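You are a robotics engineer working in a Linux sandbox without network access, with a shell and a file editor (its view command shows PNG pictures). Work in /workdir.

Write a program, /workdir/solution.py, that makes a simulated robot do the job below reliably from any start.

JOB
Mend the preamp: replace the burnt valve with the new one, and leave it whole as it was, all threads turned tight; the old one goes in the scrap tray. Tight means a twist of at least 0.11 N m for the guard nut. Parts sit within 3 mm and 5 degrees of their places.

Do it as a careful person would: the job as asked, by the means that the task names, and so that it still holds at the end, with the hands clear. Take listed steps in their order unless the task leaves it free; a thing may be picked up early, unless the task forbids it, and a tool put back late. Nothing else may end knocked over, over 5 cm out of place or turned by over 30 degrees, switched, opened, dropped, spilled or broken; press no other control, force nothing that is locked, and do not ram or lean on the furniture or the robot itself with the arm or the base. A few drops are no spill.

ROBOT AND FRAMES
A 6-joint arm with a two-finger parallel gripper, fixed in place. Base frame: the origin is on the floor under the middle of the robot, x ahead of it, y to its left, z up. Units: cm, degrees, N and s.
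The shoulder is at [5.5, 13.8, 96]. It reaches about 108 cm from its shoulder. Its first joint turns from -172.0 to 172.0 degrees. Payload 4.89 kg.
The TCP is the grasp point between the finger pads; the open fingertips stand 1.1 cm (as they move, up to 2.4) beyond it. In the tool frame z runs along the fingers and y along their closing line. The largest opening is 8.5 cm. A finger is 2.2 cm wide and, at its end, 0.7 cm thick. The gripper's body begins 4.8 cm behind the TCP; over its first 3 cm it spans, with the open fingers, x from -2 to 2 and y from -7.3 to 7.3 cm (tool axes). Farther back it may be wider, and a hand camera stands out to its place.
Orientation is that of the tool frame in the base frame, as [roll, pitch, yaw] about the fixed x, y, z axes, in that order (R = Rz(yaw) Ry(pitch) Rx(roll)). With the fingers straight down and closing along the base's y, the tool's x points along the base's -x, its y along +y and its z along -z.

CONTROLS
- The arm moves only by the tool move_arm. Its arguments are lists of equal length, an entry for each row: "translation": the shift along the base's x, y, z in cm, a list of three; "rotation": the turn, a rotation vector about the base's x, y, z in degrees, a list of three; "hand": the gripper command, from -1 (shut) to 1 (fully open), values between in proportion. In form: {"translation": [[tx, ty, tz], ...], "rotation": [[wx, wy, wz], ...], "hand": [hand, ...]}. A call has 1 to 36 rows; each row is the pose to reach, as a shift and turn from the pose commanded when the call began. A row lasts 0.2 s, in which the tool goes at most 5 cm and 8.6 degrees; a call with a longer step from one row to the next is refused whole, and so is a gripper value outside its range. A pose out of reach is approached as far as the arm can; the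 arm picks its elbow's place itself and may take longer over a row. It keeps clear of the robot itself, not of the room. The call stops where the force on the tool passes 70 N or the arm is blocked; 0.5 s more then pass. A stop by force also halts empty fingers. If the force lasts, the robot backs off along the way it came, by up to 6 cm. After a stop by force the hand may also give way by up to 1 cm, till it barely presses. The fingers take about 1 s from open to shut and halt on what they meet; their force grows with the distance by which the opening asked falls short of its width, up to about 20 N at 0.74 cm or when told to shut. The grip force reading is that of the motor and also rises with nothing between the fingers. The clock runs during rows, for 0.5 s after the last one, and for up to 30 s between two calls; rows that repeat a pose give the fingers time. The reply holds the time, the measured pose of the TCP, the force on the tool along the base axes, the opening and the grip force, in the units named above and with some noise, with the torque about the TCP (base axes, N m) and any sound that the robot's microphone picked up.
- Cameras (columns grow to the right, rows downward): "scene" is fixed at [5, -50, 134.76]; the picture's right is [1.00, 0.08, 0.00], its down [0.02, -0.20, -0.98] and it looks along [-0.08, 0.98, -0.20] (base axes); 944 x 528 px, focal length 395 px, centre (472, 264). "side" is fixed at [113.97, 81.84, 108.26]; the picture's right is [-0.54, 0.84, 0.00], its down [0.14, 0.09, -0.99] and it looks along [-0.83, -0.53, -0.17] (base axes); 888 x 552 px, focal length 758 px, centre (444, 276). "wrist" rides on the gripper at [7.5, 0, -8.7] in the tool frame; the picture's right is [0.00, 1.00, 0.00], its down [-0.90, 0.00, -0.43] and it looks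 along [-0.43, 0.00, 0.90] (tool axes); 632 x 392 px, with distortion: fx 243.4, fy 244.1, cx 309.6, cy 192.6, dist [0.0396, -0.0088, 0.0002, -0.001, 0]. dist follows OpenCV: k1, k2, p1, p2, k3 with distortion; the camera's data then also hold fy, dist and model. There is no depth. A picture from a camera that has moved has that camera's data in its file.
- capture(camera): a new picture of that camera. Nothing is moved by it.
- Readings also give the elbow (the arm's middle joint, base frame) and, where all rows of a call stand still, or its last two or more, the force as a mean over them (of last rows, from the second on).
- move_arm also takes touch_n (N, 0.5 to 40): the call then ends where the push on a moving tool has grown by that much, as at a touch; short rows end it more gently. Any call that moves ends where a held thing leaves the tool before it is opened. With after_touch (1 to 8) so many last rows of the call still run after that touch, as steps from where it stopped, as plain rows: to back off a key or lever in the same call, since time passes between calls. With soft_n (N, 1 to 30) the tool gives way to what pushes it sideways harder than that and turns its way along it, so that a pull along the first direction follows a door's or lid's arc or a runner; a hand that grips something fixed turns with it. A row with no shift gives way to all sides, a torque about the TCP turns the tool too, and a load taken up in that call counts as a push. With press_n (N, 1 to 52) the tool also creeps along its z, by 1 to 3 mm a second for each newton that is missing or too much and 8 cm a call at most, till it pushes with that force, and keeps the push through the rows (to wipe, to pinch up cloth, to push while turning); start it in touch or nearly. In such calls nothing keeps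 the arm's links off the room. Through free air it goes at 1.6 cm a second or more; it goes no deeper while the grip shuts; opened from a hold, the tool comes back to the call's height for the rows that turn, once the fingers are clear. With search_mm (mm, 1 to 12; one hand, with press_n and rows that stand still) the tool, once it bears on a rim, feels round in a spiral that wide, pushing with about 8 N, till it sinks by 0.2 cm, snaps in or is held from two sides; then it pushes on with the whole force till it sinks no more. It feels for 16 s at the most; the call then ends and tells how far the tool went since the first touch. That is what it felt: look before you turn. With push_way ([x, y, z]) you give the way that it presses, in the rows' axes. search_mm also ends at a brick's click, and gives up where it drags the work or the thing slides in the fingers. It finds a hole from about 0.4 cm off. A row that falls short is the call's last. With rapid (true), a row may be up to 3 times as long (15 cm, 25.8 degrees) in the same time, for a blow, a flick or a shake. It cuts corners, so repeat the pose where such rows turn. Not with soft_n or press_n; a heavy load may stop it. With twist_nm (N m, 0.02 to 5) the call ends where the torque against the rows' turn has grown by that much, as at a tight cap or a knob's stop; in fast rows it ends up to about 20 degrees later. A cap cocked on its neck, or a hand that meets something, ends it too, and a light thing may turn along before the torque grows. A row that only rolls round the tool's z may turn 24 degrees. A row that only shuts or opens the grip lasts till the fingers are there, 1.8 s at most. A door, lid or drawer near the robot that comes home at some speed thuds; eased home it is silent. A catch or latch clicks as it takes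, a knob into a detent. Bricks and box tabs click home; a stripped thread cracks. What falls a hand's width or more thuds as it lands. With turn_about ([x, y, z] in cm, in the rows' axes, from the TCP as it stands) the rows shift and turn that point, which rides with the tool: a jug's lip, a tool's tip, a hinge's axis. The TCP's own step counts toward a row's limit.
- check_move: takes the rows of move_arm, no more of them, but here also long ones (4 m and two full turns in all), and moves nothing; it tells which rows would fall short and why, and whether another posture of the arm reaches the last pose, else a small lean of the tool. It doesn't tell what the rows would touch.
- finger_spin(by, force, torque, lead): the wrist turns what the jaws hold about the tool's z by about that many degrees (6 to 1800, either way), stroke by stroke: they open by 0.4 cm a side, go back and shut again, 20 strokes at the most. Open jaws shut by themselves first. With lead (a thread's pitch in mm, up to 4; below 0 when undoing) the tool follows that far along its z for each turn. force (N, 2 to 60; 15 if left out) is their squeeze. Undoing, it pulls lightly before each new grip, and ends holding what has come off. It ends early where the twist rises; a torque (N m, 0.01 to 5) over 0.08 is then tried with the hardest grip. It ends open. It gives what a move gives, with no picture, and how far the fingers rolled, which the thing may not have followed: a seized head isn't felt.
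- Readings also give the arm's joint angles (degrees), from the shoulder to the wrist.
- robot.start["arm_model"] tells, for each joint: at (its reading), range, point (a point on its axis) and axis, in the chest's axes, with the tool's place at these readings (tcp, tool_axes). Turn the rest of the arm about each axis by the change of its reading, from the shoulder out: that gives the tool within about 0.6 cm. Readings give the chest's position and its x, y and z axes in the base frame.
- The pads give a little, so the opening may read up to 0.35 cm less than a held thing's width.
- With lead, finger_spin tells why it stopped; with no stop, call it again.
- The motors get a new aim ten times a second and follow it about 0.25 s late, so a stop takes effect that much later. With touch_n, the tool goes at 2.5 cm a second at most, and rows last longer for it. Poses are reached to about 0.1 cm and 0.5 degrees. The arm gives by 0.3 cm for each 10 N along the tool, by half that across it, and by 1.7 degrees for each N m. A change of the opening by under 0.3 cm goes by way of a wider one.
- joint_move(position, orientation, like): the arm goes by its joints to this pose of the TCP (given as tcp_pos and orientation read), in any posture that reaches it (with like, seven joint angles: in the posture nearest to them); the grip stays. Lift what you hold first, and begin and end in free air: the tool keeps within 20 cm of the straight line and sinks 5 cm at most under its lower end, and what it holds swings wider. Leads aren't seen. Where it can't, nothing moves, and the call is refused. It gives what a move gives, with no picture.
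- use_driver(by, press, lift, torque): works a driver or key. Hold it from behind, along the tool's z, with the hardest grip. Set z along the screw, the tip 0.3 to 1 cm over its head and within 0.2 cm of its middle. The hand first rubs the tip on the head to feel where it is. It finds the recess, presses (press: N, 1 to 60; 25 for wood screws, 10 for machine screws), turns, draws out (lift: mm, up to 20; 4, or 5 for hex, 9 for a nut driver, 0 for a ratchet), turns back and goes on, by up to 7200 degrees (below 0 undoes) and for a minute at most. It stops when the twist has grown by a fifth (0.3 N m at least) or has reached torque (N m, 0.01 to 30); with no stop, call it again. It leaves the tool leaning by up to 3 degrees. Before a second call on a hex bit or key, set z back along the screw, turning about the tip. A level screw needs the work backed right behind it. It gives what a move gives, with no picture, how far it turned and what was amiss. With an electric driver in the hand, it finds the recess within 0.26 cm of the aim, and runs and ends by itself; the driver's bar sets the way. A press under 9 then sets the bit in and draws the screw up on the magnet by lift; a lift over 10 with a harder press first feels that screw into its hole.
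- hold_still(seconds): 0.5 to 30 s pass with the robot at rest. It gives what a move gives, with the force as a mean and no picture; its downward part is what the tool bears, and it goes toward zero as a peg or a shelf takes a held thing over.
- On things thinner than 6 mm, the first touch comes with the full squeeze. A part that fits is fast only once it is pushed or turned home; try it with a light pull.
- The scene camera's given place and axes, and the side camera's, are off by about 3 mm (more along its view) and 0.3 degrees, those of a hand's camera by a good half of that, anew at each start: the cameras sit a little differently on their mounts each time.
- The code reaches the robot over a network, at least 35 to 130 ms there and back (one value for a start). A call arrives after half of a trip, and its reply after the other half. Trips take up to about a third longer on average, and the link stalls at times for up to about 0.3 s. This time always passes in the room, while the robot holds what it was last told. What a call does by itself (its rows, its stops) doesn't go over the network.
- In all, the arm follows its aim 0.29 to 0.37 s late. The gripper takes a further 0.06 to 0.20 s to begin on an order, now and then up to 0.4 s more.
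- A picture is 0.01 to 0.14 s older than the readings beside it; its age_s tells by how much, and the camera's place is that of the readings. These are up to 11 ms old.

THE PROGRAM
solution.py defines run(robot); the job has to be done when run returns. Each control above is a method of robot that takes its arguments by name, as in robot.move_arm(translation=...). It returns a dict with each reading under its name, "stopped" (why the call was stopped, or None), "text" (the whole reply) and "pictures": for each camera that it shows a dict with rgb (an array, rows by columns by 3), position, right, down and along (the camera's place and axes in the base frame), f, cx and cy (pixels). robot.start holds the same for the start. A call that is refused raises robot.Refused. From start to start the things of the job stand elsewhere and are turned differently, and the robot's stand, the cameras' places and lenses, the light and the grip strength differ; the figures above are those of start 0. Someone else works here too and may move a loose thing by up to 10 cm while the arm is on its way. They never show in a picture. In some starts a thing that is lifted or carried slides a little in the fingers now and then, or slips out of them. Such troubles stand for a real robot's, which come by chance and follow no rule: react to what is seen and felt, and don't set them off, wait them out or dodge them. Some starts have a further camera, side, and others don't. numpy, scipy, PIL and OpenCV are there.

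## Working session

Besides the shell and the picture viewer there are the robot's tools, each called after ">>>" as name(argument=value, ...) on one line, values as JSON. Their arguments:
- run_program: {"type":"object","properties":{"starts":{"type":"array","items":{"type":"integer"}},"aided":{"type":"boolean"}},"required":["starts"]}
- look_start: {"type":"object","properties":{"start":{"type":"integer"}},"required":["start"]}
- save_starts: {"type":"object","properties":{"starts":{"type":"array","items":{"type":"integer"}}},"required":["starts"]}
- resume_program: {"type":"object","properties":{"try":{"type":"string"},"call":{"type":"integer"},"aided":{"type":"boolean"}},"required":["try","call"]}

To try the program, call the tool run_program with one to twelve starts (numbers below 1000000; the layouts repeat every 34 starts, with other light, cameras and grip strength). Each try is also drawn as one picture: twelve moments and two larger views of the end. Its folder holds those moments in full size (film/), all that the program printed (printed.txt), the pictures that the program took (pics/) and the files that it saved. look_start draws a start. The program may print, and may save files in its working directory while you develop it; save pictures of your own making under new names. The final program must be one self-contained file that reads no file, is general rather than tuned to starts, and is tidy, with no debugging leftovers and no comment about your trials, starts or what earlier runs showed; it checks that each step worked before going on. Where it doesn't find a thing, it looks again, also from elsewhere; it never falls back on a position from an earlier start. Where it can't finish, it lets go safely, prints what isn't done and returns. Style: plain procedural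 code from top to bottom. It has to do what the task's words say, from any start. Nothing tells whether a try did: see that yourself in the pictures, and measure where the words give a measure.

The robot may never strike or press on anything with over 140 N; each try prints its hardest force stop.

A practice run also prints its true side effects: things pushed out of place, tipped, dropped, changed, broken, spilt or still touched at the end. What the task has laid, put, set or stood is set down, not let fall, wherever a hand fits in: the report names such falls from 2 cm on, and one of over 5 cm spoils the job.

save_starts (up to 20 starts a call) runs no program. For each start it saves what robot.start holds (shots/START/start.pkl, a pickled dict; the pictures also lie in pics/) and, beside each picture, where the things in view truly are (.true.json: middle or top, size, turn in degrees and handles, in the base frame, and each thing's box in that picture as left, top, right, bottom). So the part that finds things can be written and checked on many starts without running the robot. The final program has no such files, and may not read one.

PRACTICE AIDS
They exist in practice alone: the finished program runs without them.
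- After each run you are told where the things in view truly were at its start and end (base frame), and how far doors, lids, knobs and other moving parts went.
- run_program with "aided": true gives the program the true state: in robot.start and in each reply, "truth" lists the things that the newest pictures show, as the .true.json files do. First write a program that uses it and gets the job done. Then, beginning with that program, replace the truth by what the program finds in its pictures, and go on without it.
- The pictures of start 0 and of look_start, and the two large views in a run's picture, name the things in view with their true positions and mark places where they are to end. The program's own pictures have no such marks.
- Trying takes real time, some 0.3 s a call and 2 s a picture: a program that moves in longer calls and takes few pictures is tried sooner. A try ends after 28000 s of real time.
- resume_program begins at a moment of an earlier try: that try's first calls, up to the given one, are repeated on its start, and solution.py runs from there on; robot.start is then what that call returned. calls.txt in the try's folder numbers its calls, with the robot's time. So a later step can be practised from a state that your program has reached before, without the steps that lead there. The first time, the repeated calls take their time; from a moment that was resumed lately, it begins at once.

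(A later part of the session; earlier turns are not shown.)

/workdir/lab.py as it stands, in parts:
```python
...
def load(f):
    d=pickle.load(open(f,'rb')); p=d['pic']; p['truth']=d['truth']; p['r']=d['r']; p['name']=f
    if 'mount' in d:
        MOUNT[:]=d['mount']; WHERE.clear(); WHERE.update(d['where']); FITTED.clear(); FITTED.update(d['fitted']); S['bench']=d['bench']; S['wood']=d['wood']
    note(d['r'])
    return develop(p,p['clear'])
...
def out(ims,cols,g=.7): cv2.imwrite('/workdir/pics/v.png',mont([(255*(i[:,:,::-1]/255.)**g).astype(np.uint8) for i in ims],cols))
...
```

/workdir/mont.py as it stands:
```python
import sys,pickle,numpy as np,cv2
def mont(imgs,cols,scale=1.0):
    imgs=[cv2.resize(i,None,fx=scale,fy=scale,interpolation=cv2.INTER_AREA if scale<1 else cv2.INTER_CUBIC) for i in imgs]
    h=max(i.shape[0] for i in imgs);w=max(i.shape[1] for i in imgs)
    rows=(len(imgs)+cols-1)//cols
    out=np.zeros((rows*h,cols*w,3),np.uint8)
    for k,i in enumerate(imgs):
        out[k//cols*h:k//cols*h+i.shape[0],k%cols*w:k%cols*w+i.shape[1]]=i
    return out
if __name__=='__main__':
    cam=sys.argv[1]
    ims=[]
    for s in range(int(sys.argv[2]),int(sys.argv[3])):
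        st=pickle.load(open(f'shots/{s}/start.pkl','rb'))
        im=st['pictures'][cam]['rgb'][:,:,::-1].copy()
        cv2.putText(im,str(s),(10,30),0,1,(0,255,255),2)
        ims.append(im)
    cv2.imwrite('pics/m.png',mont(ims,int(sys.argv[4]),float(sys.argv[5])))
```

```bash
cd /workdir && cat src/60_job.py; cat mk.sh; cat dev/drop.py; cat dev/log.py
```

```text
# ---------------------------------------------------------------- the job

def yaws_on_preamp(name):
    """Nuts are held with the wrist in mid-range; for other parts the fingers close across the line of the studs."""
    if kind(name) == "nut":
        return [posture(seat(name)[:3], pointing(0))[1]]
    return WHERE["preamp"][3] + np.array([0, 180])


def survey():
    find_preamp()
    locate("holder")
    locate("tray")


def grip_on_seat(name, stations=()):
    """Take hold of a part on the preamp, in a way that also suits these further stations; whether it is held."""
    lean, yaw = choose_grip(name, [(seat(name), yaws_on_preamp(name)), *stations])
    return straddle(name, seat(name), yaw, lean) and take_up(name, seat(name), lean)


def leave_on():
    if S["load"] == "new valve":
        S["bias"] = S["bias"] + 0.7 * (lead_shift() + GIVE * S["reading"]["force"]) * [1, 1, 0]
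    FITTED.add(S["load"])
    release()


def lift_off():
    """Draw the load straight up from its seat; if it is stuck, leave it there."""
    name = S["load"]
    if move(S["p"] + 1.2 * UP, step=0.3, touch_n=PARTS[kind(name)]["pull"]):
        leave_on()
        raise GiveUp(f"the {name} is stuck")
    rise()


def unscrew(name):
    """If the load is a nut, turn it off its stud."""
    if kind(name) != "nut":
        return
    for _ in range(5):
        stopped = spin(-1800)["stopped"]
        if stopped:
            break
    if "come off" not in (stopped or ""):
        leave_on()
        raise GiveUp(f"the {name} did not come off")
    fingers(0)
    S.update(lean=0, upright=pointing(0).T, foot=PARTS["nut"]["grip"] * UP)


def take_off(name):
    if name not in FITTED:
        return
    place = resting_place(name)
    for _ in range(3):
        locate("preamp")
        if grip_on_seat(name, [(place, any_yaw(yaws_on_preamp(name)[0]))]):
            break
    else:
        raise Lost(name)
    unscrew(name)
    lift_off()
    put_aside(place)
    if name in WHERE:
        locate(name)
    elif not in_tray():
        raise Lost(name)


def fetch(name):
    """Take a part from the bench, or the new valve from its holder."""
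    thing = name if name in WHERE else "holder"
    for _ in range(4):
        pose = locate(thing, None if thing == "holder" else WHERE[name][3] + np.array([0, 180]))
        foot = pose[:3] + (HOLDER_FLOOR * UP if thing == "holder" else 0)
        yaws = any_yaw(yaws_on_preamp(name)[0]) if thing == "holder" else grip_yaws(name, pose)
        grip = best_grip(name, [(foot, yaws), (seat(name), yaws_on_preamp(name))])
        if grip is None:
            break
        lean, yaw = grip
        travel(foot, pointing(yaw), rest=2)
        if not still_there(thing):
            continue
        if thing not in ("guard", "holder"):
            foot = centre(name, foot, yaw)
        if straddle(name, foot, yaw, lean) and take_up(name, foot, lean):
            move(S["p"] + 1.2 * UP, step=0.3)
            return
        if tries_at(foot) >= 2 and thing != "holder":
            break
    raise Lost(name)


def seen_on_seat(name):
    """Whether a part shows on its seat, seen from above it."""
    move(rest=2)
    pose, merit = measure([look("preamp")], name, seat(name), reaches=(4, 2, 1.5))
    return merit > 0.3 and np.linalg.norm(pose[:2] - seat(name)[:2]) < 0.4


def valve_is_loose():
    return "new valve" in FITTED and S["loose"]


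def tighten(name):
    """Run a nut down its stud and turn it tight; the last, lower torques are for a grip that slips at the first."""
    yaw, lean, rolled = heading()[0], S["lean"], 0
    S["load"] = None
    FITTED.add(name)
    move(S["p"] + 0.05 * UP)
    for by, torque in ((270, 0.15), (900, 0.15), (900, 0.15), (720, 0.15), (540, 0.135), (540, 0.125)):
        reading = spin(by, torque=torque)
        rolled += abs(reading["fingers rolled"])
        if reading["stopped"]:
            break
        height = max(0.15, PARTS["nut"]["on"] - 0.08 * rolled / 360)
        settle(*grip_pose(name, seat(name)[:3] + height * UP, yaw, lean))
    fingers(3.7)
    rise()
    if "torque" not in (reading["stopped"] or "") or rolled < 1500:
        raise GiveUp(f"the {name} did not turn down tight")


def put_on(name):
    take_off(name)
    locate("preamp")
    place = WHERE[name][:3] if name in WHERE else None
    fetch(name)
    for last_try in (False, True):
        _, yaw = choose_grip(name, [(seat(name), yaws_on_preamp(name))])
        travel(seat(name), pointing(yaw, S["lean"]), rest=2)
        if last_try or not still_there("preamp"):
            locate("preamp")
            _, yaw = choose_grip(name, [(seat(name), yaws_on_preamp(name))])
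        if feel_in(yaw) and not valve_is_loose():
            break
        lift_off()
        if valve_is_loose():
            return put_aside(place)
        if last_try:
            put_aside(place)
            raise GiveUp(f"the {name} did not go on")
    S["loose"] = False
    if kind(name) == "nut":
        return tighten(name)
    leave_on()
    if not seen_on_seat(name):
        raise Lost(name)


def press_in(name):
    """Push a valve that has sprung loose till it snaps home, or else put it in afresh."""
    if name in FITTED:
        locate("preamp")
        if not grip_on_seat(name):
            raise Lost(name)
        push_home(PARTS["valve"]["push"])
        leave_on()
    if name not in FITTED or valve_is_loose():
        put_on(name)


def retrieve(name):
    """Find a part that has left the fingers, and stand it upright on the bench; the burnt valve goes in the tray."""
    spot, goal = WHERE.pop(name, np.r_[measured()[0], heading()[0]]), None
    FITTED.discard(name)
    LIES.pop(name, None)
    if np.linalg.norm(spot[:2] - seat(name)[:2]) < 4:
        place = resting_place(name)
        if grip_on_seat(name, [(place, any_yaw(0))]):
            unscrew(name)
            lift_off()
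            return put_aside(place)
    if name == "burnt valve" and in_tray():
        return
    for _ in range(16):
        spot = pose = find_fallen(name, spot)
        if tries_at(pose) >= 2:
            drag(name, pose)
            continue
        at_hand = best_grip(name, [(pose, grip_yaws(name, pose)), (seat(name), any_yaw(0))])
        if name != "burnt valve" and not LIES[name] and pose[2] < S["bench"] + 1 and at_hand:
            del LIES[name]
            WHERE[name] = pose
            return
        if name == "burnt valve":
            goal = np.r_[resting_place(name), pose[3] + 180]
        elif goal is None:
            goal = work_place(name, pose)
        WHERE[name] = pose
        if LIES[name] and np.linalg.norm(pose[:3] - goal[:3]) < 2.5 and abs(wrap(pose[3] - goal[3])) < 15:
            tip_over(name, pose)
        else:
            bring_out(name, pose, goal)
        if name not in WHERE:
            return
        spot = WHERE.pop(name)
    raise GiveUp(f"the {name} could not be stood up again")


def persist(step, name):
    """Do a step, and after a mishap set things right and try it again."""
    lost, setbacks = None, 0
    for _ in range(9):
        try:
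            if S["load"]:
                rise()
                put_aside()
            if lost:
                retrieve(lost)
                lost = None
            return step(name)
        except Lost as part:
            lost = str(part)
        except GiveUp:
            setbacks += 1
            if setbacks > 2:
                raise
    raise GiveUp(f"the {lost or name} keeps slipping")


def let_go():
    """Lower whatever is held till it stands on something, let go of it, and take the hand clear."""
    try:
        if S["load"]:
            rise()
            set_down(free_place(S["load"]), heading()[0], highest=np.inf)
    except (GiveUp, Lost, S["robot"].Refused):
        pass
    try:
        if S["load"]:
            S["load"] = None
            descend(np.r_[S["p"][:2], S["bench"] + 2], step=0.4, touch_n=3)
        fingers(max(S["width"], S["reading"]["opening"] + 1))
        move([*S["p"][:2], max(S["p"][2], S["base"][2] + 8)], step=1.5)
    except (GiveUp, S["robot"].Refused):
        pass


def run(robot):
    S.update(robot=robot, width=8.5, load=None, stocked=True, loose=False, bias=0, wood=np.array([0.26, 0.58, 5.0]))
    covers = ("outer nut", "inner nut", "guard", "shield")
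    FITTED.update(covers, ["burnt valve"])
    note(robot.start)
    learn_arm(robot.start)
    open_up, close_up = [(take_off, name) for name in covers], [(put_on, name) for name in covers[::-1]]
    steps, reworks = open_up + [(take_off, "burnt valve"), (put_on, "new valve")] + close_up, 0
    try:
        survey()
        while steps:
            persist(*steps[0])
            steps.pop(0)
            if valve_is_loose() and (press_in, "new valve") not in steps:
                steps, reworks = open_up + [(press_in, "new valve")] + close_up, reworks + 1
            if reworks > 6:
                raise GiveUp("the new valve keeps springing loose")
        print("Done: the new valve is in, the preamp is closed and tight, and the burnt valve is in the scrap tray.")
    except (GiveUp, Lost, robot.Refused) as reason:
        left = "; ".join(f"{step.__name__.replace('_', ' ')} the {name}" for step, name in steps)
        print(f"Stopped: {reason}. Not done: {left}.")
    let_go()
cd /workdir; (cat src/*.py; [ -n "$1" ] && echo "_RES=('runs/$1','$2')"; cat dev/log.py $3) > solution.py; python3 -m py_compile solution.py

# ---- dev: drops made by opening the fingers at a random moment of a carry
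_rng = None; _D = dict(due=None, inside=0); _P = globals().get('_P', dict(nut=.3, guard=.3, shield=.3, valve=.4)); _SEEN = set()
_tu = take_up
def take_up(name, foot, lean):
    global _rng
    if _rng is None: _rng = np.random.default_rng(int(S['robot'].start['pictures']['wrist']['rgb'].sum()) + _SEED)
    r = _tu(name, foot, lean); key = (name, _D['step']); _D['due'] = None
    if r and not _D['inside'] and key not in _SEEN:
        _SEEN.add(key)
        if _rng.random() < _P[kind(name)]: _D['due'] = _rng.uniform(2, 8); _D['t0'] = S['reading']['t'] + 1e6 * (kind(name) == 'nut' and _D['step'] == 'take_off')
    return r
_un = unscrew
def unscrew(name):
    _un(name)
    if kind(name) == 'nut': _D['t0'] = S['reading']['t'] + 1
_send = send
def send(poses, **stops):
    if S['load'] and _D['due'] is not None:
        t = S['reading']['t'] - _D['t0']; p = S['p']
        for k, (q, _) in enumerate(poses):
            t += max(.2, np.linalg.norm(q - p) / 2.5 * ('touch_n' in stops)); p = q
            if t > _D['due']:
                _D['due'] = None; w = PARTS[kind(S['load'])]['width']; rows = (poses + [poses[-1]] * 3)[:k + 3][-36:]
                note(S['robot'].move_arm(translation=[(p - S['p']).tolist() for p, _ in rows], rotation=[turn_vector(R @ S['R'].T).tolist() for _, R in rows],
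                     hand=[-1.0] * (len(rows) - 3) + [(w + 1.2) / 4.25 - 1] * 3, **stops))
                L('!!! DROP', S['load'], 'at', (load_foot() - WHERE['preamp'][:3]) @ spin_z(WHERE['preamp'][3]))
                S['width'] = w + 1.2; _send([(S['p'], S['R'])] * 2); _send([(S['p'] + UP, S['R'])])
                name, S['load'] = S['load'], None; S['width'] = 0
                raise Lost(name)
    return _send(poses, **stops)
_rt = retrieve
def retrieve(name):
    _D['inside'] = 1
    try: return _rt(name)
    finally: _D['inside'] = 0
_ps = persist
def persist(step, name):
    _D['step'] = step.__name__; _ps(step, name)
_SEED = 5


# ---- dev logging
import pickle, sys, time
np.set_printoptions(precision=2, suppress=True, linewidth=200)
_LOG = open('log.txt', 'w'); _T = {}; _K = {}
def L(*a):
    print(f"{S['reading']['t']:7.1f}", *a, file=_LOG, flush=True)
def _f(v):
    if isinstance(v, dict): return 'pic'
    if isinstance(v, (list, tuple)): return '[' + ' '.join(_f(x) for x in v[:6]) + ']'
    if isinstance(v, np.ndarray): return 'R' if v.ndim > 1 else str(v[:6])
    return f'{v:.2f}' if isinstance(v, float) else str(v)
def _wrap(name, args=True):
    fn = globals()[name]
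    def w(*a, **k):
        S['depth'] = S.get('depth', 0) + 1
        try: r = fn(*a, **k)
        finally: S['depth'] -= 1
        L('  ' * S['depth'] + name, *(map(_f, a[:1] if not args else a)), '->', _f(r)); return r
    globals()[name] = w
for _n in 'confirmed locate still_there straddle take_up set_down free_place feel_in seen_on_seat unscrew tighten retrieve find_preamp is_there find_fallen upside_down tip_over bring_out in_tray centre work_place drag'.split(): _wrap(_n)
for _n in 'inspect choose_grip'.split(): _wrap(_n, False)
_look = look
def look(wanted=None):
    pic = _look(wanted); got = _C.last
    S['npic'] = S.get('npic', 0) + 1; tag = f"{S['npic']:03d}_{str(wanted).split()[-1]}"; truth = got.get('truth')
    pickle.dump(dict(pic={k: v for k, v in pic.items() if k not in ('light', 'tones')}, truth=truth, mount=MOUNT.copy(), where=dict(WHERE), fitted=set(FITTED), lies=dict(LIES), bench=S.get('bench'), wood=S['wood'], bare=np.packbits(np.asarray(S.get('was bare', 0)) > 0),
                     r={k: v for k, v in S['reading'].items() if k not in ('pictures', 'truth')}), open(tag + '.pkl', 'wb'))
    ex = ''
    at, axes = measured()
    for t in truth or []:
        c = np.array(t.get('centre', t.get('top', [0, 0, 0]))); n = t['name']
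        if S['load'] and kind(S['load']) == n.split()[-1] and np.linalg.norm(c - at) < 4.5:
            ex += f" inhand {(c - at) @ axes} foot {S['foot']} tilt {t.get('tilt')}"
        elif n in ('valve preamp', 'valve holder', 'scrap tray', 'scrap'):
            if n in _K and np.linalg.norm(c - _K[n]) > .25: ex += f' MOVED {n} {_K[n]} {c}'
            _K[n] = c
    L('      pic', tag, ex)
    return pic
_note = note
def note(r):
    _note(r); st = (r['stopped'] or '')[:90] if 'stopped' in r else ''
    if 'as much as was asked' in (r.get('stopped') or ''): st = 'TOUCH'
    if st or r.get('heard') or 'fingers rolled' in r:
        L('      *', st, r.get('heard', ''), r['tcp_pos'], r['orientation'], 'F', r['force'], 'w', r['opening'], r.get('fingers rolled', ''),
          ('foot ' + str(lead_shift())) if S.get('load') and np.linalg.norm(load_foot() - seat(S['load'])[:3]) < 7 else '')
    return r
_run = run
def run(robot):
    t0 = time.time()
    try: _run(robot)
    except Exception as e:
        import traceback; L('!!! CRASH', traceback.format_exc()); print('CRASH', repr(e))
    finally:
        L('END', MOUNT, S.get('bench')); print('t', S['reading']['t'], 'real', round(time.time() - t0))
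_share = share
def share(pic, colour, points, pose):
    v = _share(pic, colour, points, pose)
    if {'is_there', 'in_tray','upside_down'} & set((sys._getframe(1).f_code.co_name, sys._getframe(2).f_code.co_name)): L('        share', colour, round(float(v), 2), len(points))
    return v
import os
class _Count:
    def __init__(s, rb): s.rb = rb; s.n = 0; s.Refused = rb.Refused; s.start = rb.start
    def __getattr__(s, k):
        fn = getattr(s.rb, k)
        def w(*a, **kw):
            s.n += 1; s.last = fn(*a, **kw); return s.last
        return w
_RES = globals().get('_RES')
def _step(name):
    fn = globals()[name]
    def w(*a):
        global _RES
        key = (a[0].__name__ + ':' + a[1]) if a else name
        if _RES:
            if key != _RES[1]: return
            d = pickle.load(open(f'/workdir/{_RES[0]}/state_{key}.pk', 'rb')); _RES = None
            S.update(d['S']); WHERE.clear(); WHERE.update(d['W']); FITTED.clear(); FITTED.update(d['F']); MOUNT[:] = d['M']; LIES.update(d.get('LI', {})); _C.n = d['n']
        else:
            move()
        pickle.dump(dict(S={k: v for k, v in S.items() if k not in ('robot', 'reading', 'dbg', 'depth')}, W=WHERE, LI=LIES, F=FITTED, M=MOUNT, n=_C.n), open(f'state_{key}.pk', 'wb'))
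        L('=== STEP', key, 'call', _C.n, 'real', round(time.time() - _T0))
        return fn(*a)
    globals()[name] = w
for _n in 'survey persist'.split(): _step(_n)
for _c in (GiveUp, Lost):
    _c.__init__ = lambda s, m: (L('!!!', type(s).__name__, m), Exception.__init__(s, m))[1]
_fs = follow_slide
def follow_slide(R):
    f = S['foot']; _fs(R); L('    follow_slide', f, S['foot'])
_measure = measure
def measure(pics, name, pose, **k):
    r = _measure(pics, name, pose, **k)
    if sys._getframe(1).f_code.co_name in ('still_there', 'seen_on_seat'): L('        measure', name, r[0] - pose, round(float(r[1]), 2))
    return r
_refine = refine
def refine(pics, name, pose):
    r = _refine(pics, name, pose); L('        refine', name, r[0] - pose, round(float(r[1]), 2)); return r
_fsi = fallen_sightings
def fallen_sightings(pic, name, spot, radius):
    r = _fsi(pic, name, spot, radius)
    tr = [(t['centre'], t['yaw'], t['tilt']) for t in _C.last.get('truth') or [] if t['name'].split()[-1] == name.split()[-1] and np.linalg.norm(np.array(t['centre'][:2]) - spot[:2]) < 25 and (t['name'] == name or 'valve' not in name)]
    L('        fallen', [f'{s:.2f} {w} {p.round(1)}' for s, w, p in r[:4]], 'TRUE', tr); return r
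_run2 = run
def run(robot):
    global _C, _T0
    _C = _Count(robot); _T0 = time.time()
    if 'arm_model' not in robot.start: robot.start.update({k: v for k, v in pickle.load(open('/workdir/shots/0/start.pkl', 'rb')).items() if k == 'arm_model'})
    _run2(_C)
```

```bash
cd /workdir && cat fl.py sm.py; ls runs | tail -12; for k in 138 141; do echo "=========== $k"; python3 fl.py runs/043_start$k | cut -c1-220 | tail -70; done
```

```text
import sys,re
for d in sys.argv[1:]:
    print('#####',d); on=False; first=True
    for l in open(d+'/log.txt'):
        if '!!!' in l: on=True; first=True
        if 'STEP' in l: on=False
        if not on: continue
        l=re.sub(r'\s+',' ',l.strip()).replace('[ ','[')
        if 'fallen [' in l:
            if first: print('       ',l[l.index('TRUE'):][:150]); first=False
        elif re.search(r'!!!|find_fallen|upside_down|tip_over|bring_out|in_tray|work_place|drag|-> False|retrieve',l) and 'is_there' not in l and 'Lost' not in l:
            l=re.sub(r'(find_fallen|tip_over|bring_out|upside_down|straddle|take_up|set_down|drag) .*->',r'\1',l).replace(' None',''); print('  ',l[:90]); first=first or bool(re.search('tip_over|bring_out|drag',l))
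"""compact summary of runs"""
import sys,re,glob,numpy as np
for d in sys.argv[1:]:
    out=[]; cur=''
    for l in open(d+'/log.txt'):
        t=l.split()[0] if l.split() else ''
        if 'STEP' in l:
            out.append(cur); k=l.split('STEP')[1].split(' call')[0].strip(); cur=f" | {k.replace('take_off:','-').replace('put_on:','+').replace(' nut','').replace(' valve','')}"
        elif '!!!' in l: cur+=f' [{t} '+l.split('!!!')[1].strip()[:60]+']'
        elif 'MOVED' in l: cur+=' '+l[l.index('MOVED'):].strip()
        elif 'follow_slide' in l:
            a,b=re.findall(r'\[(.*?)\]',l); cur+=f" s{float(b.split()[2])-float(a.split()[2]):+.2f}"
        elif 'TOUCH' in l and 'foot [' in l and '+' in cur[:5]:
            f=re.search(r'foot \[(.*?)\]',l).group(1).split(); cur+=f" {float(f[2]):.2f}".replace('0.','.')+('S' if 'snap' in l else '')+('P' if 'pop' in l else '')
        elif re.search(r'\*.*(thud|crack|pop)',l) and 'burnt' not in cur: cur+=f' <{t} '+re.search(r'thud|crack|pop',l).group(0)+'>'
        elif re.search(r'(straddle|take_up|set_down|still_there|seen_on_seat|feel_in) .*-> False',l): cur+=f' !{re.search("straddle|take_up|set_down|still_there|seen_on_seat|feel_in",l).group(0)}@{t}'
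        elif re.search(r'inspect .*-> None',l): cur+=f' ?{l.split()[2]}@{t}'
        elif 'END' in l: cur+=f' END {t}'
    print(d[5:],''.join(out)+cur)
042_start108
042_start109
042_start118
042_start120
043_start103
043_start108
043_start109
043_start120
043_start138
043_start139
043_start140
043_start141
=========== 138
   1010.4 bring_out
        TRUE [([77.3, 21.4, 78.6], -10.0, 0)]
   1016.8 find_fallen [77.35 21.36 75.98 -113.55]
   1016.8 retrieve new valve ->
   1155.6 !!! DROP shield at [-12.67 2.15 12.9 ]
        TRUE [([50.5, 54.7, 78.9], -30.0, 0)]
   1168.8 upside_down False
   1168.8 find_fallen [50.47 54.69 75.98 -30.9 ]
   1168.8 retrieve shield ->
   1187.6 still_there shield -> False
   1194.2 still_there shield -> False
   1200.9 still_there shield -> False
   1207.7 still_there shield -> False
        TRUE [([50.5, 54.7, 78.9], -30.0, 0)]
   1218.9 upside_down False
   1218.9 find_fallen [50.47 54.72 75.98 -30.9 ]
   1218.9 retrieve shield ->
   1236.5 still_there shield -> False
   1242.9 still_there shield -> False
   1249.7 still_there shield -> False
   1256.4 still_there shield -> False
        TRUE [([50.5, 54.7, 78.9], -30.0, 0)]
   1269.8 upside_down False
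   1269.8 find_fallen [50.46 54.72 75.98 -32.1 ]
   1269.8 retrieve shield ->
   1288.8 still_there shield -> False
   1295.3 still_there shield -> False
   1301.5 still_there shield -> False
   1308.6 still_there shield -> False
        TRUE [([50.5, 54.7, 78.9], -30.0, 0)]
   1319.8 upside_down False
   1319.8 find_fallen [50.47 54.72 75.98 -32.1 ]
   1319.8 retrieve shield ->
   1338.9 still_there shield -> False
   1345.0 still_there shield -> False
   1352.0 still_there shield -> False
   1357.7 still_there shield -> False
        TRUE [([50.5, 54.7, 78.9], -30.0, 0)]
   1371.4 upside_down False
   1371.4 find_fallen [50.47 54.72 75.98 -33.3 ]
   1371.4 retrieve shield ->
   1389.2 still_there shield -> False
   1396.1 still_there shield -> False
   1402.1 still_there shield -> False
   1408.2 still_there shield -> False
        TRUE [([50.5, 54.7, 78.9], -30.0, 0)]
   1419.0 upside_down False
   1419.0 find_fallen [50.47 54.7 75.98 -34.5 ]
   1419.0 retrieve shield ->
   1435.7 still_there shield -> False
   1441.1 still_there shield -> False
   1446.5 still_there shield -> False
   1451.7 still_there shield -> False
        TRUE [([50.5, 54.7, 78.9], -30.0, 0)]
   1464.1 upside_down False
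   1464.1 find_fallen [50.48 54.71 75.98 -34.5 ]
   1464.1 retrieve shield ->
   1482.8 still_there shield -> False
   1489.6 still_there shield -> False
   1496.4 still_there shield -> False
   1502.2 still_there shield -> False
        TRUE [([50.5, 54.7, 78.9], -30.0, 0)]
   1514.3 upside_down False
   1514.3 find_fallen [50.49 54.71 75.98 -34.5 ]
   1514.3 retrieve shield ->
   1530.7 still_there shield -> False
   1536.1 still_there shield -> False
   1541.7 still_there shield -> False
   1547.1 still_there shield -> False
   1547.1 !!! GiveUp the shield keeps slipping
=========== 141
##### runs/043_start141
   526.1 !!! DROP inner nut at [-10.55 -9.87 0.75]
        TRUE [([59.4, 39.7, 76.6], -38.0, 0), ([54.4, 45.2, 76.6], 89.0, 0)]
   538.7 find_fallen [59.46 39.71 75.99 35.6 ]
   538.7 retrieve inner nut ->
   619.8 !!! DROP shield at [-5.37 -2.58 12.49]
        TRUE []
   648.0 find_fallen [83.5 26.7 77.19 -102.3 ]
   667.1 work_place shield [83.5 26.7 77.19 -102.3 ] -> [48.94 51.2 75.99 158.45]
   687.6 take_up False
   687.6 bring_out
        TRUE []
   740.0 find_fallen [83.42 27.65 77.19 -102.91]
   771.0 take_up False
   771.0 bring_out
        TRUE []
   832.3 upside_down True
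   832.3 find_fallen [83.87 28.34 77.19 -102.91]
   852.5 drag
        TRUE []
   912.7 find_fallen [83.31 26.09 79.89 -103.15]
   938.2 drag
        TRUE []
   1209.2 upside_down True
   1209.2 find_fallen [82.34 23.04 75.99 -103.15]
   1244.2 take_up False
   1244.2 bring_out
        TRUE []
   1514.2 !!! GiveUp the shield was not found after it fell
        TRUE []
   1554.1 find_fallen [83.49 25.84 79.89 -102.58]
   1581.4 drag
        TRUE []
   1723.8 upside_down True
   1723.8 find_fallen [82.9 29.52 77.19 -102.58]
   1745.2 drag
        TRUE []
   2019.8 upside_down True
   2019.8 find_fallen [82.3 23.04 75.99 -102.58]
   2032.2 work_place shield [82.3 23.04 75.99 -102.58] -> [48.94 51.2 75.99 158.45]
   2054.8 take_up False
   2054.8 bring_out
        TRUE []
   2319.9 !!! GiveUp the shield was not found after it fell
        TRUE []
   2590.1 upside_down True
   2590.1 find_fallen [82.47 23.13 75.99 -100. ]
   2608.4 drag
        TRUE []
   2877.8 !!! GiveUp the shield was not found after it fell
```

```bash
cd /workdir && awk '$1>1160 && $1<1225' runs/043_start138/log.txt | cut -c1-200; cat lab.py
```

```text
 1164.2       pic 082_preamp 
 1164.2         fallen ['1.28 None [50.5 54.7 76.   0. ]', '1.28 inverted shield [50.5 54.7 76.   0. ]'] TRUE [([50.5, 54.7, 78.9], -30.0, 0)]
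 1164.2         refine shield [-0.   -0.01  0.   -1.2 ] 0.73
 1164.2         share steel 0.82 529
 1164.2       is_there [pic] shield [50.47 54.69 75.98 -1.2 ] 0.73 -> True
 1164.2         refine shield [-0.   -0.01  0.   -1.2 ] 0.73
 1164.2         share steel 0.82 529
 1164.2       is_there [pic] shield [50.47 54.69 75.98 -1.2 ] 0.73 -> True
 1164.2     confirmed pic shield [50.45 54.72 75.98  0.  ] -> [[None [50.47 54.69 75.98 -1.2 ]] [inverted shield [50.47 54.69 75.98 -1.2 ]]]
 1168.8       pic 083_preamp 
 1168.8     upside_down shield [ 50.47  54.69  75.98 -30.9 ] -> False
 1168.8   find_fallen shield [ 51.95  53.36  95.48 -30.9 ] -> [ 50.47  54.69  75.98 -30.9 ]
 1168.8 retrieve shield -> None
 1174.9       pic 084_preamp 
 1178.7       pic 085_preamp 
 1178.7         refine preamp [-0.02  0.01  0.   -0.02] 0.71
 1178.7         share red 1.0 332
 1178.7         share red 0.94 337
 1178.7     is_there [pic pic] preamp [ 61.7   45.04  75.98 -30.7 ] 0.71 -> True
 1178.7   inspect preamp -> [ 61.7   45.04  75.98 -30.7 ]
 1178.7 locate preamp -> [ 61.73  45.03  75.98 -30.68]
 1182.3       pic 086_shield 
 1182.3         refine shield [0.02 0.04 0.   0.  ] 0.89
 1182.3         share steel 0.83 529
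 1182.3     is_there [pic] shield [ 50.49  54.73  75.98 -30.9 ] 0.89 -> True
 1182.3   inspect shield -> [ 50.49  54.73  75.98 -30.9 ]
 1182.3 locate shield [-30.9 149.1] -> [ 50.49  54.73  75.98 -30.9 ]
 1187.6       pic 087_shield 
 1187.6         measure shield [0. 0. 0. 0.] 0.0
 1187.6 still_there shield -> False
 1189.4       pic 088_shield 
 1189.4         refine shield [-0.02 -0.01  0.   -1.2 ] 0.85
 1189.4         share steel 0.83 529
 1189.4     is_there [pic] shield [ 50.47  54.72  75.98 -32.1 ] 0.85 -> True
 1189.4   inspect shield -> [ 50.47  54.72  75.98 -32.1 ]
 1189.4 locate shield [-30.9 149.1] -> [ 50.47  54.72  75.98 -32.1 ]
 1194.2       pic 089_shield 
 1194.2         measure shield [0. 0. 0. 0.] 0.0
 1194.2 still_there shield -> False
 1196.0       pic 090_shield 
 1196.0         refine shield [ 0.02 -0.01  0.    1.2 ] 0.83
 1196.0         share steel 0.83 529
 1196.0     is_there [pic] shield [ 50.49  54.71  75.98 -30.9 ] 0.83 -> True
 1196.0   inspect shield -> [ 50.49  54.71  75.98 -30.9 ]
 1196.0 locate shield [-32.1 147.9] -> [ 50.49  54.71  75.98 -30.9 ]
 1200.9       pic 091_shield 
 1200.9         measure shield [0. 0. 0. 0.] 0.0
 1200.9 still_there shield -> False
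 1202.7       pic 092_shield 
 1202.7         refine shield [-0.02 -0.    0.    0.  ] 0.76
 1202.7         share steel 0.83 529
 1202.7     is_there [pic] shield [ 50.47  54.71  75.98 -30.9 ] 0.76 -> True
 1202.7   inspect shield -> [ 50.47  54.71  75.98 -30.9 ]
 1202.7 locate shield [-30.9 149.1] -> [ 50.47  54.71  75.98 -30.9 ]
 1207.7       pic 093_shield 
 1207.7         measure shield [0. 0. 0. 0.] 0.0
 1207.7 still_there shield -> False
 1207.7 !!! Lost shield
 1209.7       pic 094_preamp 
 1209.7         fallen ['1.46 None [50.4 54.8 76.   0. ]', '1.46 inverted shield [50.4 54.8 76.   0. ]', '0.35 None [70.8 73.8 76.   0. ]', '0.35 inverted shield [70.8 73.8 76.   0. ]'] TRUE [([50.5, 
 1214.2       pic 095_preamp 
 1214.2         fallen ['1.35 None [50.5 54.7 76.   0. ]', '1.35 inverted shield [50.5 54.7 76.   0. ]'] TRUE [([50.5, 54.7, 78.9], -30.0, 0)]
 1214.2         refine shield [-0.    0.01  0.   -1.2 ] 0.79
 1214.2         share steel 0.81 529
 1214.2       is_there [pic] shield [50.46 54.73 75.98 -1.2 ] 0.79 -> True
 1214.2         refine shield [ 0. -0.  0.  0.] 0.79
 1214.2         share steel 0.81 529
 1214.2       is_there [pic] shield [50.47 54.72 75.98  0.  ] 0.79 -> True
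 1214.2     confirmed pic shield [50.42 54.79 75.98  0.  ] -> [[inverted shield [50.47 54.72 75.98  0.  ]] [None [50.46 54.73 75.98 -1.2 ]]]
 1218.9       pic 096_preamp 
 1218.9     upside_down shield [ 50.47  54.72  75.98 -30.9 ] -> False
 1218.9   find_fallen shield [ 50.47  54.71  75.98 -30.9 ] -> [ 50.47  54.72  75.98 -30.9 ]
 1218.9 retrieve shield -> None
import pickle,glob,numpy as np,cv2,time
np.set_printoptions(precision=3,suppress=True,linewidth=170)
for f in sorted(glob.glob('/workdir/src/*.py')): exec(compile(open(f).read(),f,'exec'),globals())
from mont import mont
S.update(base=np.array([5.98,0,95.99]),span=81.704,side=13.4,wrist=10.0,hand=24.2,load=None,stocked=True,loose=False,bias=0)
def load(f):
    d=pickle.load(open(f,'rb')); p=d['pic']; p['truth']=d['truth']; p['r']=d['r']; p['name']=f
    if 'mount' in d:
        MOUNT[:]=d['mount']; WHERE.clear(); WHERE.update(d['where']); FITTED.clear(); FITTED.update(d['fitted']); S['bench']=d['bench']; S['wood']=d['wood']
    note(d['r'])
    return develop(p,p['clear'])
def T(p,name): return [t for t in p['truth'] if t['name']==name]
def out(ims,cols,g=.7): cv2.imwrite('/workdir/pics/v.png',mont([(255*(i[:,:,::-1]/255.)**g).astype(np.uint8) for i in ims],cols))
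def draw(pose,size=300,txt=''):
    found,left=S['dbg']; ims=[]
    for p,pts,uv,n,w in found:
        q=project(p,placed(pts,pose)); c=(q.max(0)+q.min(0))/2; h=np.abs(q-c).max()*1.15+10; o=c-h; s=size/h/2
        im=cv2.warpAffine(p['rgb'],np.array([[s,0,-o[0]*s],[0,s,-o[1]*s]]),(size,size),flags=cv2.INTER_CUBIC)
        for a,b,ww in zip(q,uv,w):
            cv2.circle(im,tuple(((a-o)*s*16).astype(int)),16,(0,255,0) if ww>.3 and np.linalg.norm(a-b)<.5 else (255,0,0) if ww>.3 else (0,0,255),-1,cv2.LINE_AA,4)
        cv2.putText(im,txt,(3,14),0,.45,(255,255,0),1); ims.append(im)
    return ims
```

```bash
cd /workdir && awk '$1>610 && $1<690' runs/043_start141/log.txt | cut -c1-260; for k in 103 140 108 120; do python3 fl.py runs/043_start$k | cut -c1-200 | head -40; done
```

```text
  612.0 straddle shield [ 73.44  36.2   79.89 -57.05] -57.05 0.00 -> True
  613.9 take_up shield [ 73.44  36.2   79.89 -57.05] 0.00 -> True
  613.9 unscrew shield -> None
  617.5 choose_grip shield -> [0.00 -56.94]
  619.8 !!! DROP shield at [-5.37 -2.58 12.49]
  620.9       *  thud [68.37, 39.31, 94.13] [180.0, 0.0, 123.0] F [1.0, -0.4, 0.5] w 4.1  
  621.8 !!! Lost shield
  623.5       pic 030_preamp 
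  623.5         fallen ['0.70 None [81.5 27.9 76.   0. ]', '0.70 inverted shield [81.5 27.9 76.   0. ]', '0.66 lying shield [83.4 29.2 77.2 77.8]'] TRUE []
  630.5       pic 031_preamp 
  630.5         fallen ['0.75 None [80.6 27.  76.   0. ]', '0.75 inverted shield [80.6 27.  76.   0. ]', '0.38 lying shield [82.1 29.  77.2 71.9]'] TRUE []
  640.9       pic 032_preamp 
  640.9         fallen ['0.34 lying shield [82.5 29.6 77.2 78. ]', '0.13 None [81.1 27.3 76.   0. ]', '0.13 inverted shield [81.1 27.3 76.   0. ]'] TRUE []
  648.0       pic 033_preamp 
  648.0         fallen ['0.79 lying shield [83.5 26.7 77.2 77.7]'] TRUE []
  648.0         refine shield [-0.    0.    0.   -0.01] 0.88
  648.0         share steel 0.87 529
  648.0       is_there [pic] shield [83.5  26.7  77.19 77.7 ] 0.88 -> True
  648.0     confirmed pic shield [80.61 26.95 75.99  0.  ] -> [[lying shield [83.5  26.7  77.19 77.7 ]]]
  648.0   find_fallen shield [ 68.33  39.39  95.14 -57.  ] -> [  83.5    26.7    77.19 -102.3 ]
  663.3       pic 034_None 
  667.1       pic 035_None 
  667.1   work_place shield [  83.5    26.7    77.19 -102.3 ] -> [ 48.94  51.2   75.99 158.45]
  681.1     straddle shield [83.5  26.7  77.19] -102.30 0.00 -> True
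  687.6     take_up shield [  83.5    26.7    77.19 -102.3 ] 0.00 -> False
  687.6   bring_out shield [  83.5    26.7    77.19 -102.3 ] [ 48.94  51.2   75.99 158.45] -> None
  689.5       pic 036_preamp  MOVED valve holder [83.6 27.4 76.6] [83.4 26.7 76.6]
  689.5         fallen ['0.84 lying shield [94.8  8.1 76.  33.4]', '0.59 lying shield [83.1 26.2 77.2 77.5]'] TRUE []
##### runs/043_start103
   285.1 !!! DROP outer nut at [17.1 -2.97 6.8 ]
        TRUE [([71.3, 53.8, 87.1], -63.0, 0), ([74.1, 40.1, 76.6], 86.0, 0)]
   297.1 find_fallen [74.04 40.17 75.98 168. ]
   297.1 retrieve outer nut ->
   619.0 !!! DROP shield at [15.29 -2.97 7.07]
        TRUE [([76.9, 41.4, 77.5], -112.0, 90)]
   629.2 find_fallen [76.78 41.58 75.98 -22.25]
   646.2 work_place shield [76.78 41.58 75.98 -22.25] -> [82.8 21.15 75.98 -114.29]
   680.2 bring_out
        TRUE [([84.3, 20.3, 77.5], 155.0, 90)]
   688.0 find_fallen [84.26 20.4 75.98 -113.86]
   731.1 tip_over
        TRUE [([84.3, 20.4, 78.9], -69.0, 0)]
   745.7 upside_down False
   745.7 find_fallen [84.26 20.43 75.98 66.14]
   745.7 retrieve shield ->
   821.6 !!! DROP new valve at [5.73 -1.31 12.48]
        TRUE [([77.7, 44.0, 77.1], -66.0, 90)]
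   830.6 find_fallen [77.44 44.04 75.98 24.52]
   846.8 work_place new valve [77.44 44.04 75.98 24.52] -> [91.3 11.65 75.98 -146.18]
   866.5 drag
   866.5 bring_out
        TRUE [([79.1, 44.8, 77.1], -65.0, 90)]
   873.6 find_fallen [78.95 44.79 75.98 25.27]
   895.7 drag
   895.7 bring_out
        TRUE [([81.7, 44.8, 77.1], -65.0, 90)]
   904.3 find_fallen [81.43 44.84 75.98 26.03]
   946.1 bring_out
        TRUE [([91.2, 11.6, 77.0], 124.0, 90)]
   953.3 find_fallen [90.98 11.65 75.98 -145.71]
   992.0 tip_over
        TRUE [([91.0, 11.7, 78.6], -41.0, 0)]
   1000.0 find_fallen [90.81 11.7 75.98 34.29]
   1000.0 retrieve new valve ->
        TRUE [([84.3, 20.4, 78.9], -69.0, 0)]
   1185.1 upside_down False
   1185.1 find_fallen [84.26 20.41 75.98 66.14]
   1185.1 retrieve shield ->
##### runs/043_start140
   286.8 !!! DROP outer nut at [-5.66 -2.99 12.88]
        TRUE [([68.6, 45.9, 87.1], -55.0, 0), ([67.1, 44.2, 87.1], 100.0, 0)]
   295.9 find_fallen [68.53 45.86 86.48 170.1 ]
   316.7 work_place outer nut [68.53 45.86 86.48 170.1 ] -> [75.08 30.4 75.98 -131.46]
   326.3 straddle False
   326.3 bring_out
        TRUE [([68.6, 45.9, 87.1], -55.0, 0), ([67.1, 44.2, 87.1], 100.0, 0)]
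   333.2 find_fallen [68.53 45.86 86.48 170.1 ]
   348.1 straddle False
   348.1 bring_out
        TRUE [([68.6, 45.9, 87.1], -55.0, 0), ([67.1, 44.2, 87.1], 100.0, 0)]
   356.2 find_fallen [67.09 44.09 86.48 170.1 ]
   377.6 drag
        TRUE [([68.6, 45.9, 87.1], -55.0, 0), ([66.6, 43.4, 80.7], 124.0, 90)]
   385.5 find_fallen [68.5 45.84 86.48 170.1 ]
   403.2 drag
        TRUE [([68.6, 45.9, 87.1], -55.0, 0), ([66.6, 43.4, 80.7], 124.0, 90)]
   428.3 find_fallen [66.56 43.39 79.88 212.39]
   428.3 !!! GiveUp there is no way to get at the outer nut
        TRUE [([68.6, 45.9, 87.1], -55.0, 0), ([66.6, 43.4, 80.7], 124.0, 90)]
   461.2 find_fallen [68.47 45.86 86.48 212.39]
   482.2 drag
        TRUE [([68.6, 45.9, 87.1], -55.0, 0), ([66.6, 43.4, 80.7], 124.0, 90)]
   744.7 !!! GiveUp the outer nut was not found after it fell
        TRUE []
   1045.4 !!! GiveUp the outer nut was not found after it fell
##### runs/043_start108
   284.4 !!! DROP outer nut at [19.55 0.36 1.2 ]
        TRUE [([70.3, 35.4, 87.1], -34.0, 0), ([89.7, 22.6, 76.6], 121.0, 0)]
   296.0 find_fallen [89.77 22.63 75.99 163.1 ]
   296.0 retrieve outer nut ->
   530.9 !!! DROP inner nut at [-2.24 9.32 7.09]
        TRUE [([74.9, 40.0, 76.9], 168.0, 90), ([89.7, 22.6, 76.6], 121.0, 0)]
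   542.4 find_fallen [74.92 40.04 75.99 77.39]
   560.4 work_place inner nut [74.92 40.04 75.99 77.39] -> [84.34 10.9 75.99 -121.84]
   597.1 bring_out
        TRUE [([84.3, 11.0, 76.8], -31.0, 90), ([89.7, 22.6, 76.6], 121.0, 0)]
   605.1 find_fallen [84.34 11.01 75.99 -124.52]
        TRUE [([89.7, 22.6, 76.6], 121.0, 0)]
   647.5 find_fallen [90.01 22.71 75.99 17.11]
   665.8 work_place inner nut [90.01 22.71 75.99 17.11] -> [85.34 11.4 75.99 -121.45]
   693.5 bring_out
        TRUE [([85.5, 11.6, 76.6], -17.0, 0)]
   702.3 find_fallen [85.5 11.62 75.99 -121.45]
   702.3 retrieve inner nut ->
   848.6 !!! DROP burnt valve at [-19.08 7.36 3.35]
   856.8 in_tray -> False
        TRUE [([66.9, 60.1, 77.1], -16.0, 90)]
   864.6 find_fallen [66.93 60.49 75.99 -105.65]
   906.5 bring_out
   906.5 retrieve burnt valve ->
   938.9 !!! DROP new valve at [5.23 -3.94 10.98]
        TRUE [([68.3, 22.6, 77.1], -134.0, 90)]
   948.6 find_fallen [68.36 22.49 75.99 -43.59]
   964.4 work_place new valve [68.36 22.49 75.99 -43.59] -> [48.34 51.4 75.99 158.9 ]
   1001.0 bring_out
        TRUE [([48.5, 51.3, 77.0], 69.0, 90)]
   1008.4 find_fallen [48.65 51.29 75.99 159.34]
   1045.2 tip_over
        TRUE [([48.6, 51.3, 78.6], 171.0, 0)]
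   1052.0 find_fallen [48.7 51.24 75.99 339.34]
   1052.0 retrieve new valve ->
   1289.8 !!! DROP guard at [12.42 -6.12 7.49]
        TRUE [([80.9, 14.8, 78.4], -77.0, 90)]
   1303.8 find_fallen [80.97 14.82 75.99 -76.8 ]
   1327.9 work_place guard [80.97 14.82 75.99 -76.8 ] -> [47.84 47.4 75.99 156.32]
##### runs/043_start120
   296.2 !!! DROP outer nut at [-2.8 -6.12 11.45]
        TRUE [([69.9, 56.9, 87.1], -60.0, 0), ([65.3, 51.5, 76.6], -159.0, 180)]
   306.4 find_fallen [65.23 51.39 75.98 99.4 ]
   322.9 work_place outer nut [65.23 51.39 75.98 99.4 ] -> [53.72 58.23 75.98 160.41]
   359.1 bring_out
        TRUE []
   366.8 find_fallen [53.57 58.05 75.98 160.41]
   366.8 retrieve outer nut ->
   760.3 !!! DROP burnt valve at [0.47 6.01 7.93]
   769.4 in_tray -> False
        TRUE []
   777.0 find_fallen [74.48 54.94 79.88 -82.87]
   825.7 bring_out
   825.7 retrieve burnt valve ->
   964.9 !!! DROP shield at [0.1 -0.03 11.13]
   1001.1 retrieve shield ->
   1253.0 !!! DROP inner nut at [-8.73 -2.7 12.43]
        TRUE []
   1263.5 find_fallen [53.72 58.22 75.98 23.69]
   1279.0 work_place inner nut [53.72 58.22 75.98 23.69] -> [58.72 52.73 75.98 -85.35]
   1313.8 bring_out
        TRUE [([62.8, 61.5, 80.5], -22.0, 0), ([58.7, 52.9, 76.6], -132.0, 180)]
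   1322.2 find_fallen [58.72 52.84 75.98 -85.35]
   1322.2 retrieve inner nut ->
        TRUE [([62.8, 61.5, 80.5], -22.0, 0), ([69.9, 56.9, 87.1], -31.0, 180)]
   1696.2 find_fallen [69.93 56.78 86.48 160.41]
   1711.7 work_place outer nut [69.93 56.78 86.48 160.41] -> [53.22 61.23 75.98 162.38]
        TRUE [([62.8, 59.9, 80.5], -16.0, 0), ([70.1, 56.4, 87.1], -26.0, 180)]
   1733.8 find_fallen [70.09 56.23 86.48 118.7 ]
   1749.8 work_place outer nut [70.09 56.23 86.48 118.7 ] -> [53.22 59.23 75.98 161.24]
        TRUE [([57.7, 54.7, 76.6], -6.0, 0), ([70.1, 56.0, 87.1], -27.0, 180)]
   1778.4 find_fallen [70.02 55.85 86.48 111.3 ]
   1796.1 work_place outer nut [70.02 55.85 86.48 111.3 ] -> [53.22 62.73 75.98 163.2 ]
        TRUE [([57.7, 54.7, 76.6], -6.0, 0), ([70.4, 55.4, 87.1], -20.0, 180)]
   1819.4 find_fallen [70.36 55.24 86.48 121.9 ]
   1837.5 work_place outer nut [70.36 55.24 86.48 121.9 ] -> [53.22 62.73 75.98 163.2 ]
        TRUE [([57.7, 54.7, 76.6], -6.0, 0), ([70.2, 55.2, 87.1], -4.0, 180)]
   1860.0 find_fallen [70.14 55.09 86.48 -42.8 ]
   1875.6 work_place outer nut [70.14 55.09 86.48 -42.8 ] -> [52.72 62.23 75.98 163.18]
```

```bash
cd /workdir && awk '$1>600 && $1<650' runs/043_start108/log.txt | cut -c1-220 | grep -v share; echo ======; awk '$1>1120 && $1<1420' runs/043_start103/log.txt | cut -c1-200 | grep -v "share\|refine\|is_there" | head -120
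```

```text
  605.1       pic 027_preamp 
  605.1         fallen ['1.80 lying nut [84.3 11.  76.  54.7]', '1.35 None [83.9 11.1 76.   0. ]'] TRUE [([84.3, 11.0, 76.8], -31.0, 90), ([89.7, 22.6, 76.6], 121.0, 0)]
  605.1         refine inner nut [0.   0.   0.   0.76] 0.89
  605.1       is_there [pic] inner nut [84.34 11.01 75.99 55.48] 0.89 -> True
  605.1         refine inner nut [0.53 0.12 0.   0.  ] 0.48
  605.1       is_there [pic] inner nut [84.45 11.18 75.99  0.  ] 0.48 -> True
  605.1     confirmed pic inner nut [84.   11.26 75.99 48.87] -> [[lying nut [84.34 11.01 75.99 55.48]] [None [84.45 11.18 75.99  0.  ]]]
  605.1   find_fallen inner nut [  84.34   10.9    75.99 -121.84] -> [  84.34   11.01   75.99 -124.52]
  628.4     straddle inner nut [84.17 10.76 76.49] 55.48 -45 -> True
  630.4     take_up inner nut [84.68 11.5  76.81] 45 -> True
  634.6       * stopped in row 18: the held thing left the tool; the commanded pose is now the measured on thud, thud [83.53, 9.77, 90.61] [139.7, 23.0, 170.6] F [0.6, -0.1, -0.6] w 0.02  
  636.3 !!! Lost inner nut
  639.9       pic 028_preamp 
  639.9         fallen ['1.46 lying nut [ 89.7  22.1  76.  174.1]', '0.75 None [89.3 22.2 77.2  0. ]'] TRUE [([89.7, 22.6, 76.6], 121.0, 0)]
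  647.5       pic 029_preamp 
  647.5         fallen ['1.42 lying nut [90.  22.7 76.  16.9]', '1.25 None [89.8 22.5 77.2  0. ]', '0.96 lying nut [89.7 22.5 77.2 22.4]'] TRUE [([89.7, 22.6, 76.6], 121.0, 0)]
  647.5         refine inner nut [0.   0.01 0.   0.22] 0.51
  647.5       is_there [pic] inner nut [90.01 22.71 75.99 17.11] 0.51 -> True
  647.5         refine inner nut [ 0. -0.  0.  0.] 0.68
  647.5       is_there [pic] inner nut [89.77 22.53 77.19  0.  ] 0.68 -> True
  647.5         refine inner nut [0.   0.   0.   0.97] 0.34
  647.5       is_there [pic] inner nut [89.7  22.49 77.19 23.33] 0.34 -> False
  647.5     confirmed pic inner nut [ 89.72  22.05  75.99 174.05] -> [[lying nut [90.01 22.71 75.99 17.11]] [None [89.77 22.53 77.19  0.  ]]]
  647.5   find_fallen inner nut [83.53  9.77 90.61 -0.86] -> [90.01 22.71 75.99 17.11]
======
 1122.0       pic 073_shield 
 1122.0   inspect shield -> None
 1129.3       pic 074_shield 
 1138.1       pic 075_shield 
 1142.0       pic 076_shield 
 1145.0       pic 077_shield 
 1145.0   inspect shield -> None
 1150.1       pic 078_shield 
 1154.0       pic 079_shield 
 1158.0       pic 080_shield 
 1158.0   inspect shield -> None
 1164.9       pic 081_shield 
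 1171.2       pic 082_shield 
 1171.2 !!! Lost shield
 1174.7       pic 083_preamp 
 1174.7         fallen ['1.75 None [84.1 20.5 76.   0. ]', '1.75 inverted shield [84.1 20.5 76.   0. ]', '0.62 lying shield [84.6 21.8 76.  89.8]', '0.53 lying shield [79.6 34.4 77.2 43.2]'] TRUE [([8
 1180.7       pic 084_preamp 
 1180.7         fallen ['1.61 None [84.3 20.4 76.   0. ]', '1.61 inverted shield [84.3 20.4 76.   0. ]'] TRUE [([84.3, 20.4, 78.9], -69.0, 0)]
 1180.7     confirmed pic shield [84.13 20.45 75.98  0.  ] -> [[None [84.26 20.41 75.98  0.  ]] [inverted shield [84.26 20.41 75.98  0.  ]]]
 1185.1       pic 085_preamp 
 1185.1     upside_down shield [84.26 20.41 75.98 66.14] -> False
 1185.1   find_fallen shield [84.26 20.43 75.98 66.14] -> [84.26 20.41 75.98 66.14]
 1185.1 retrieve shield -> None
 1188.5       pic 086_preamp 
 1191.2       pic 087_preamp 
 1191.2   inspect preamp -> [ 72.75  50.68  75.98 -63.35]
 1191.2 locate preamp -> [ 72.8   50.65  75.98 -63.12]
 1197.1       pic 088_shield 
 1197.1   inspect shield -> None
 1199.6       pic 089_shield 
 1201.9       pic 090_shield 
 1201.9   inspect shield -> None
 1206.2       pic 091_shield 
 1210.2       pic 092_shield 
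 1210.2   inspect shield -> None
 1217.5       pic 093_shield 
 1224.6       pic 094_shield 
 1228.4       pic 095_shield 
 1231.5       pic 096_shield 
 1231.5   inspect shield -> None
 1236.9       pic 097_shield 
 1240.7       pic 098_shield 
 1244.8       pic 099_shield 
 1244.8   inspect shield -> None
 1251.5       pic 100_shield 
 1257.8       pic 101_shield 
 1257.8 !!! Lost shield
 1261.4       pic 102_preamp 
 1261.4         fallen ['1.84 None [84.2 20.5 76.   0. ]', '1.84 inverted shield [84.2 20.5 76.   0. ]', '0.73 lying shield [84.5 19.  76.  90.6]', '0.64 lying shield [84.5 21.8 76.  89.6]'] TRUE [([8
 1266.8       pic 103_preamp 
 1266.8         fallen ['1.65 None [84.3 20.4 76.   0. ]', '1.65 inverted shield [84.3 20.4 76.   0. ]'] TRUE [([84.3, 20.4, 78.9], -69.0, 0)]
 1266.8     confirmed pic shield [84.15 20.46 75.98  0.  ] -> [[None [84.27 20.42 75.98 -1.2 ]] [inverted shield [84.27 20.42 75.98 -1.2 ]]]
 1270.9       pic 104_preamp 
 1270.9     upside_down shield [84.27 20.42 75.98 66.14] -> False
 1270.9   find_fallen shield [84.26 20.41 75.98 66.14] -> [84.27 20.42 75.98 66.14]
 1270.9 retrieve shield -> None
 1274.4       pic 105_preamp 
 1277.1       pic 106_preamp 
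 1277.1   inspect preamp -> [ 72.77  50.67  75.98 -63.38]
 1277.1 locate preamp -> [ 72.8   50.65  75.98 -63.12]
 1283.5       pic 107_shield 
 1283.5   inspect shield -> None
 1286.1       pic 108_shield 
 1288.4       pic 109_shield 
 1288.4   inspect shield -> None
 1292.9       pic 110_shield 
 1296.9       pic 111_shield 
 1296.9   inspect shield -> None
 1304.2       pic 112_shield 
 1311.1       pic 113_shield 
 1315.0       pic 114_shield 
 1318.1       pic 115_shield 
 1318.1   inspect shield -> None
 1323.2       pic 116_shield 
 1327.0       pic 117_shield 
 1330.7       pic 118_shield 
 1337.0       pic 119_shield 
 1341.0       pic 120_shield 
 1341.0   inspect shield -> None
 1341.0 !!! Lost shield
 1344.5       pic 121_preamp 
 1344.5         fallen ['1.63 None [84.2 20.4 76.   0. ]', '1.63 inverted shield [84.2 20.4 76.   0. ]', '1.01 lying shield [78.8 35.2 77.2 41.8]'] TRUE [([84.3, 20.4, 78.9], -69.0, 0)]
 1350.5       pic 122_preamp 
 1350.5         fallen ['1.31 None [84.2 20.4 76.   0. ]', '1.31 inverted shield [84.2 20.4 76.   0. ]'] TRUE [([84.3, 20.4, 78.9], -69.0, 0)]
 1350.5     confirmed pic shield [84.17 20.42 75.98  0.  ] -> [[None [84.35 20.41 75.98  0.  ]] [inverted shield [84.35 20.41 75.98  0.  ]]]
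 1355.3       pic 123_preamp 
 1355.3     upside_down shield [84.35 20.41 75.98 66.14] -> False
 1355.3   find_fallen shield [84.27 20.42 75.98 66.14] -> [84.35 20.41 75.98 66.14]
 1355.3 retrieve shield -> None
 1359.0       pic 124_preamp 
 1362.0       pic 125_preamp 
 1362.0   inspect preamp -> [ 72.76  50.66  75.98 -63.34]
 1362.0 locate preamp -> [ 72.8   50.65  75.98 -63.12]
 1368.3       pic 126_shield 
 1368.3   inspect shield -> None
 1371.1       pic 127_shield 
 1373.3       pic 128_shield 
 1373.3   inspect shield -> None
 1377.8       pic 129_shield 
 1381.9       pic 130_shield 
 1381.9   inspect shield -> None
 1389.1       pic 131_shield 
 1396.1       pic 132_shield 
 1400.0       pic 133_shield 
 1403.0       pic 134_shield 
 1403.0   inspect shield -> None
 1408.4       pic 135_shield 
 1412.1       pic 136_shield 
 1415.5       pic 137_shield 
 1415.5   inspect shield -> None
```

```bash
cd /workdir && cat > t44.py <<'E'
from lab import *
ims=[]
for f in ['runs/043_start138/087_shield.pkl','runs/043_start138/086_shield.pkl','runs/043_start141/033_preamp.pkl','runs/043_start141/030_preamp.pkl']:
    p=load(f); im=p['rgb'].copy(); im[p['clear']==0]=im[p['clear']==0]*0.6+np.array([60,0,0]); ims.append(im); print(p['r']['opening'])
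out(ims,2)
E
python3 t44.py
```

```text
0.01
0.01
0.0
0.0
```

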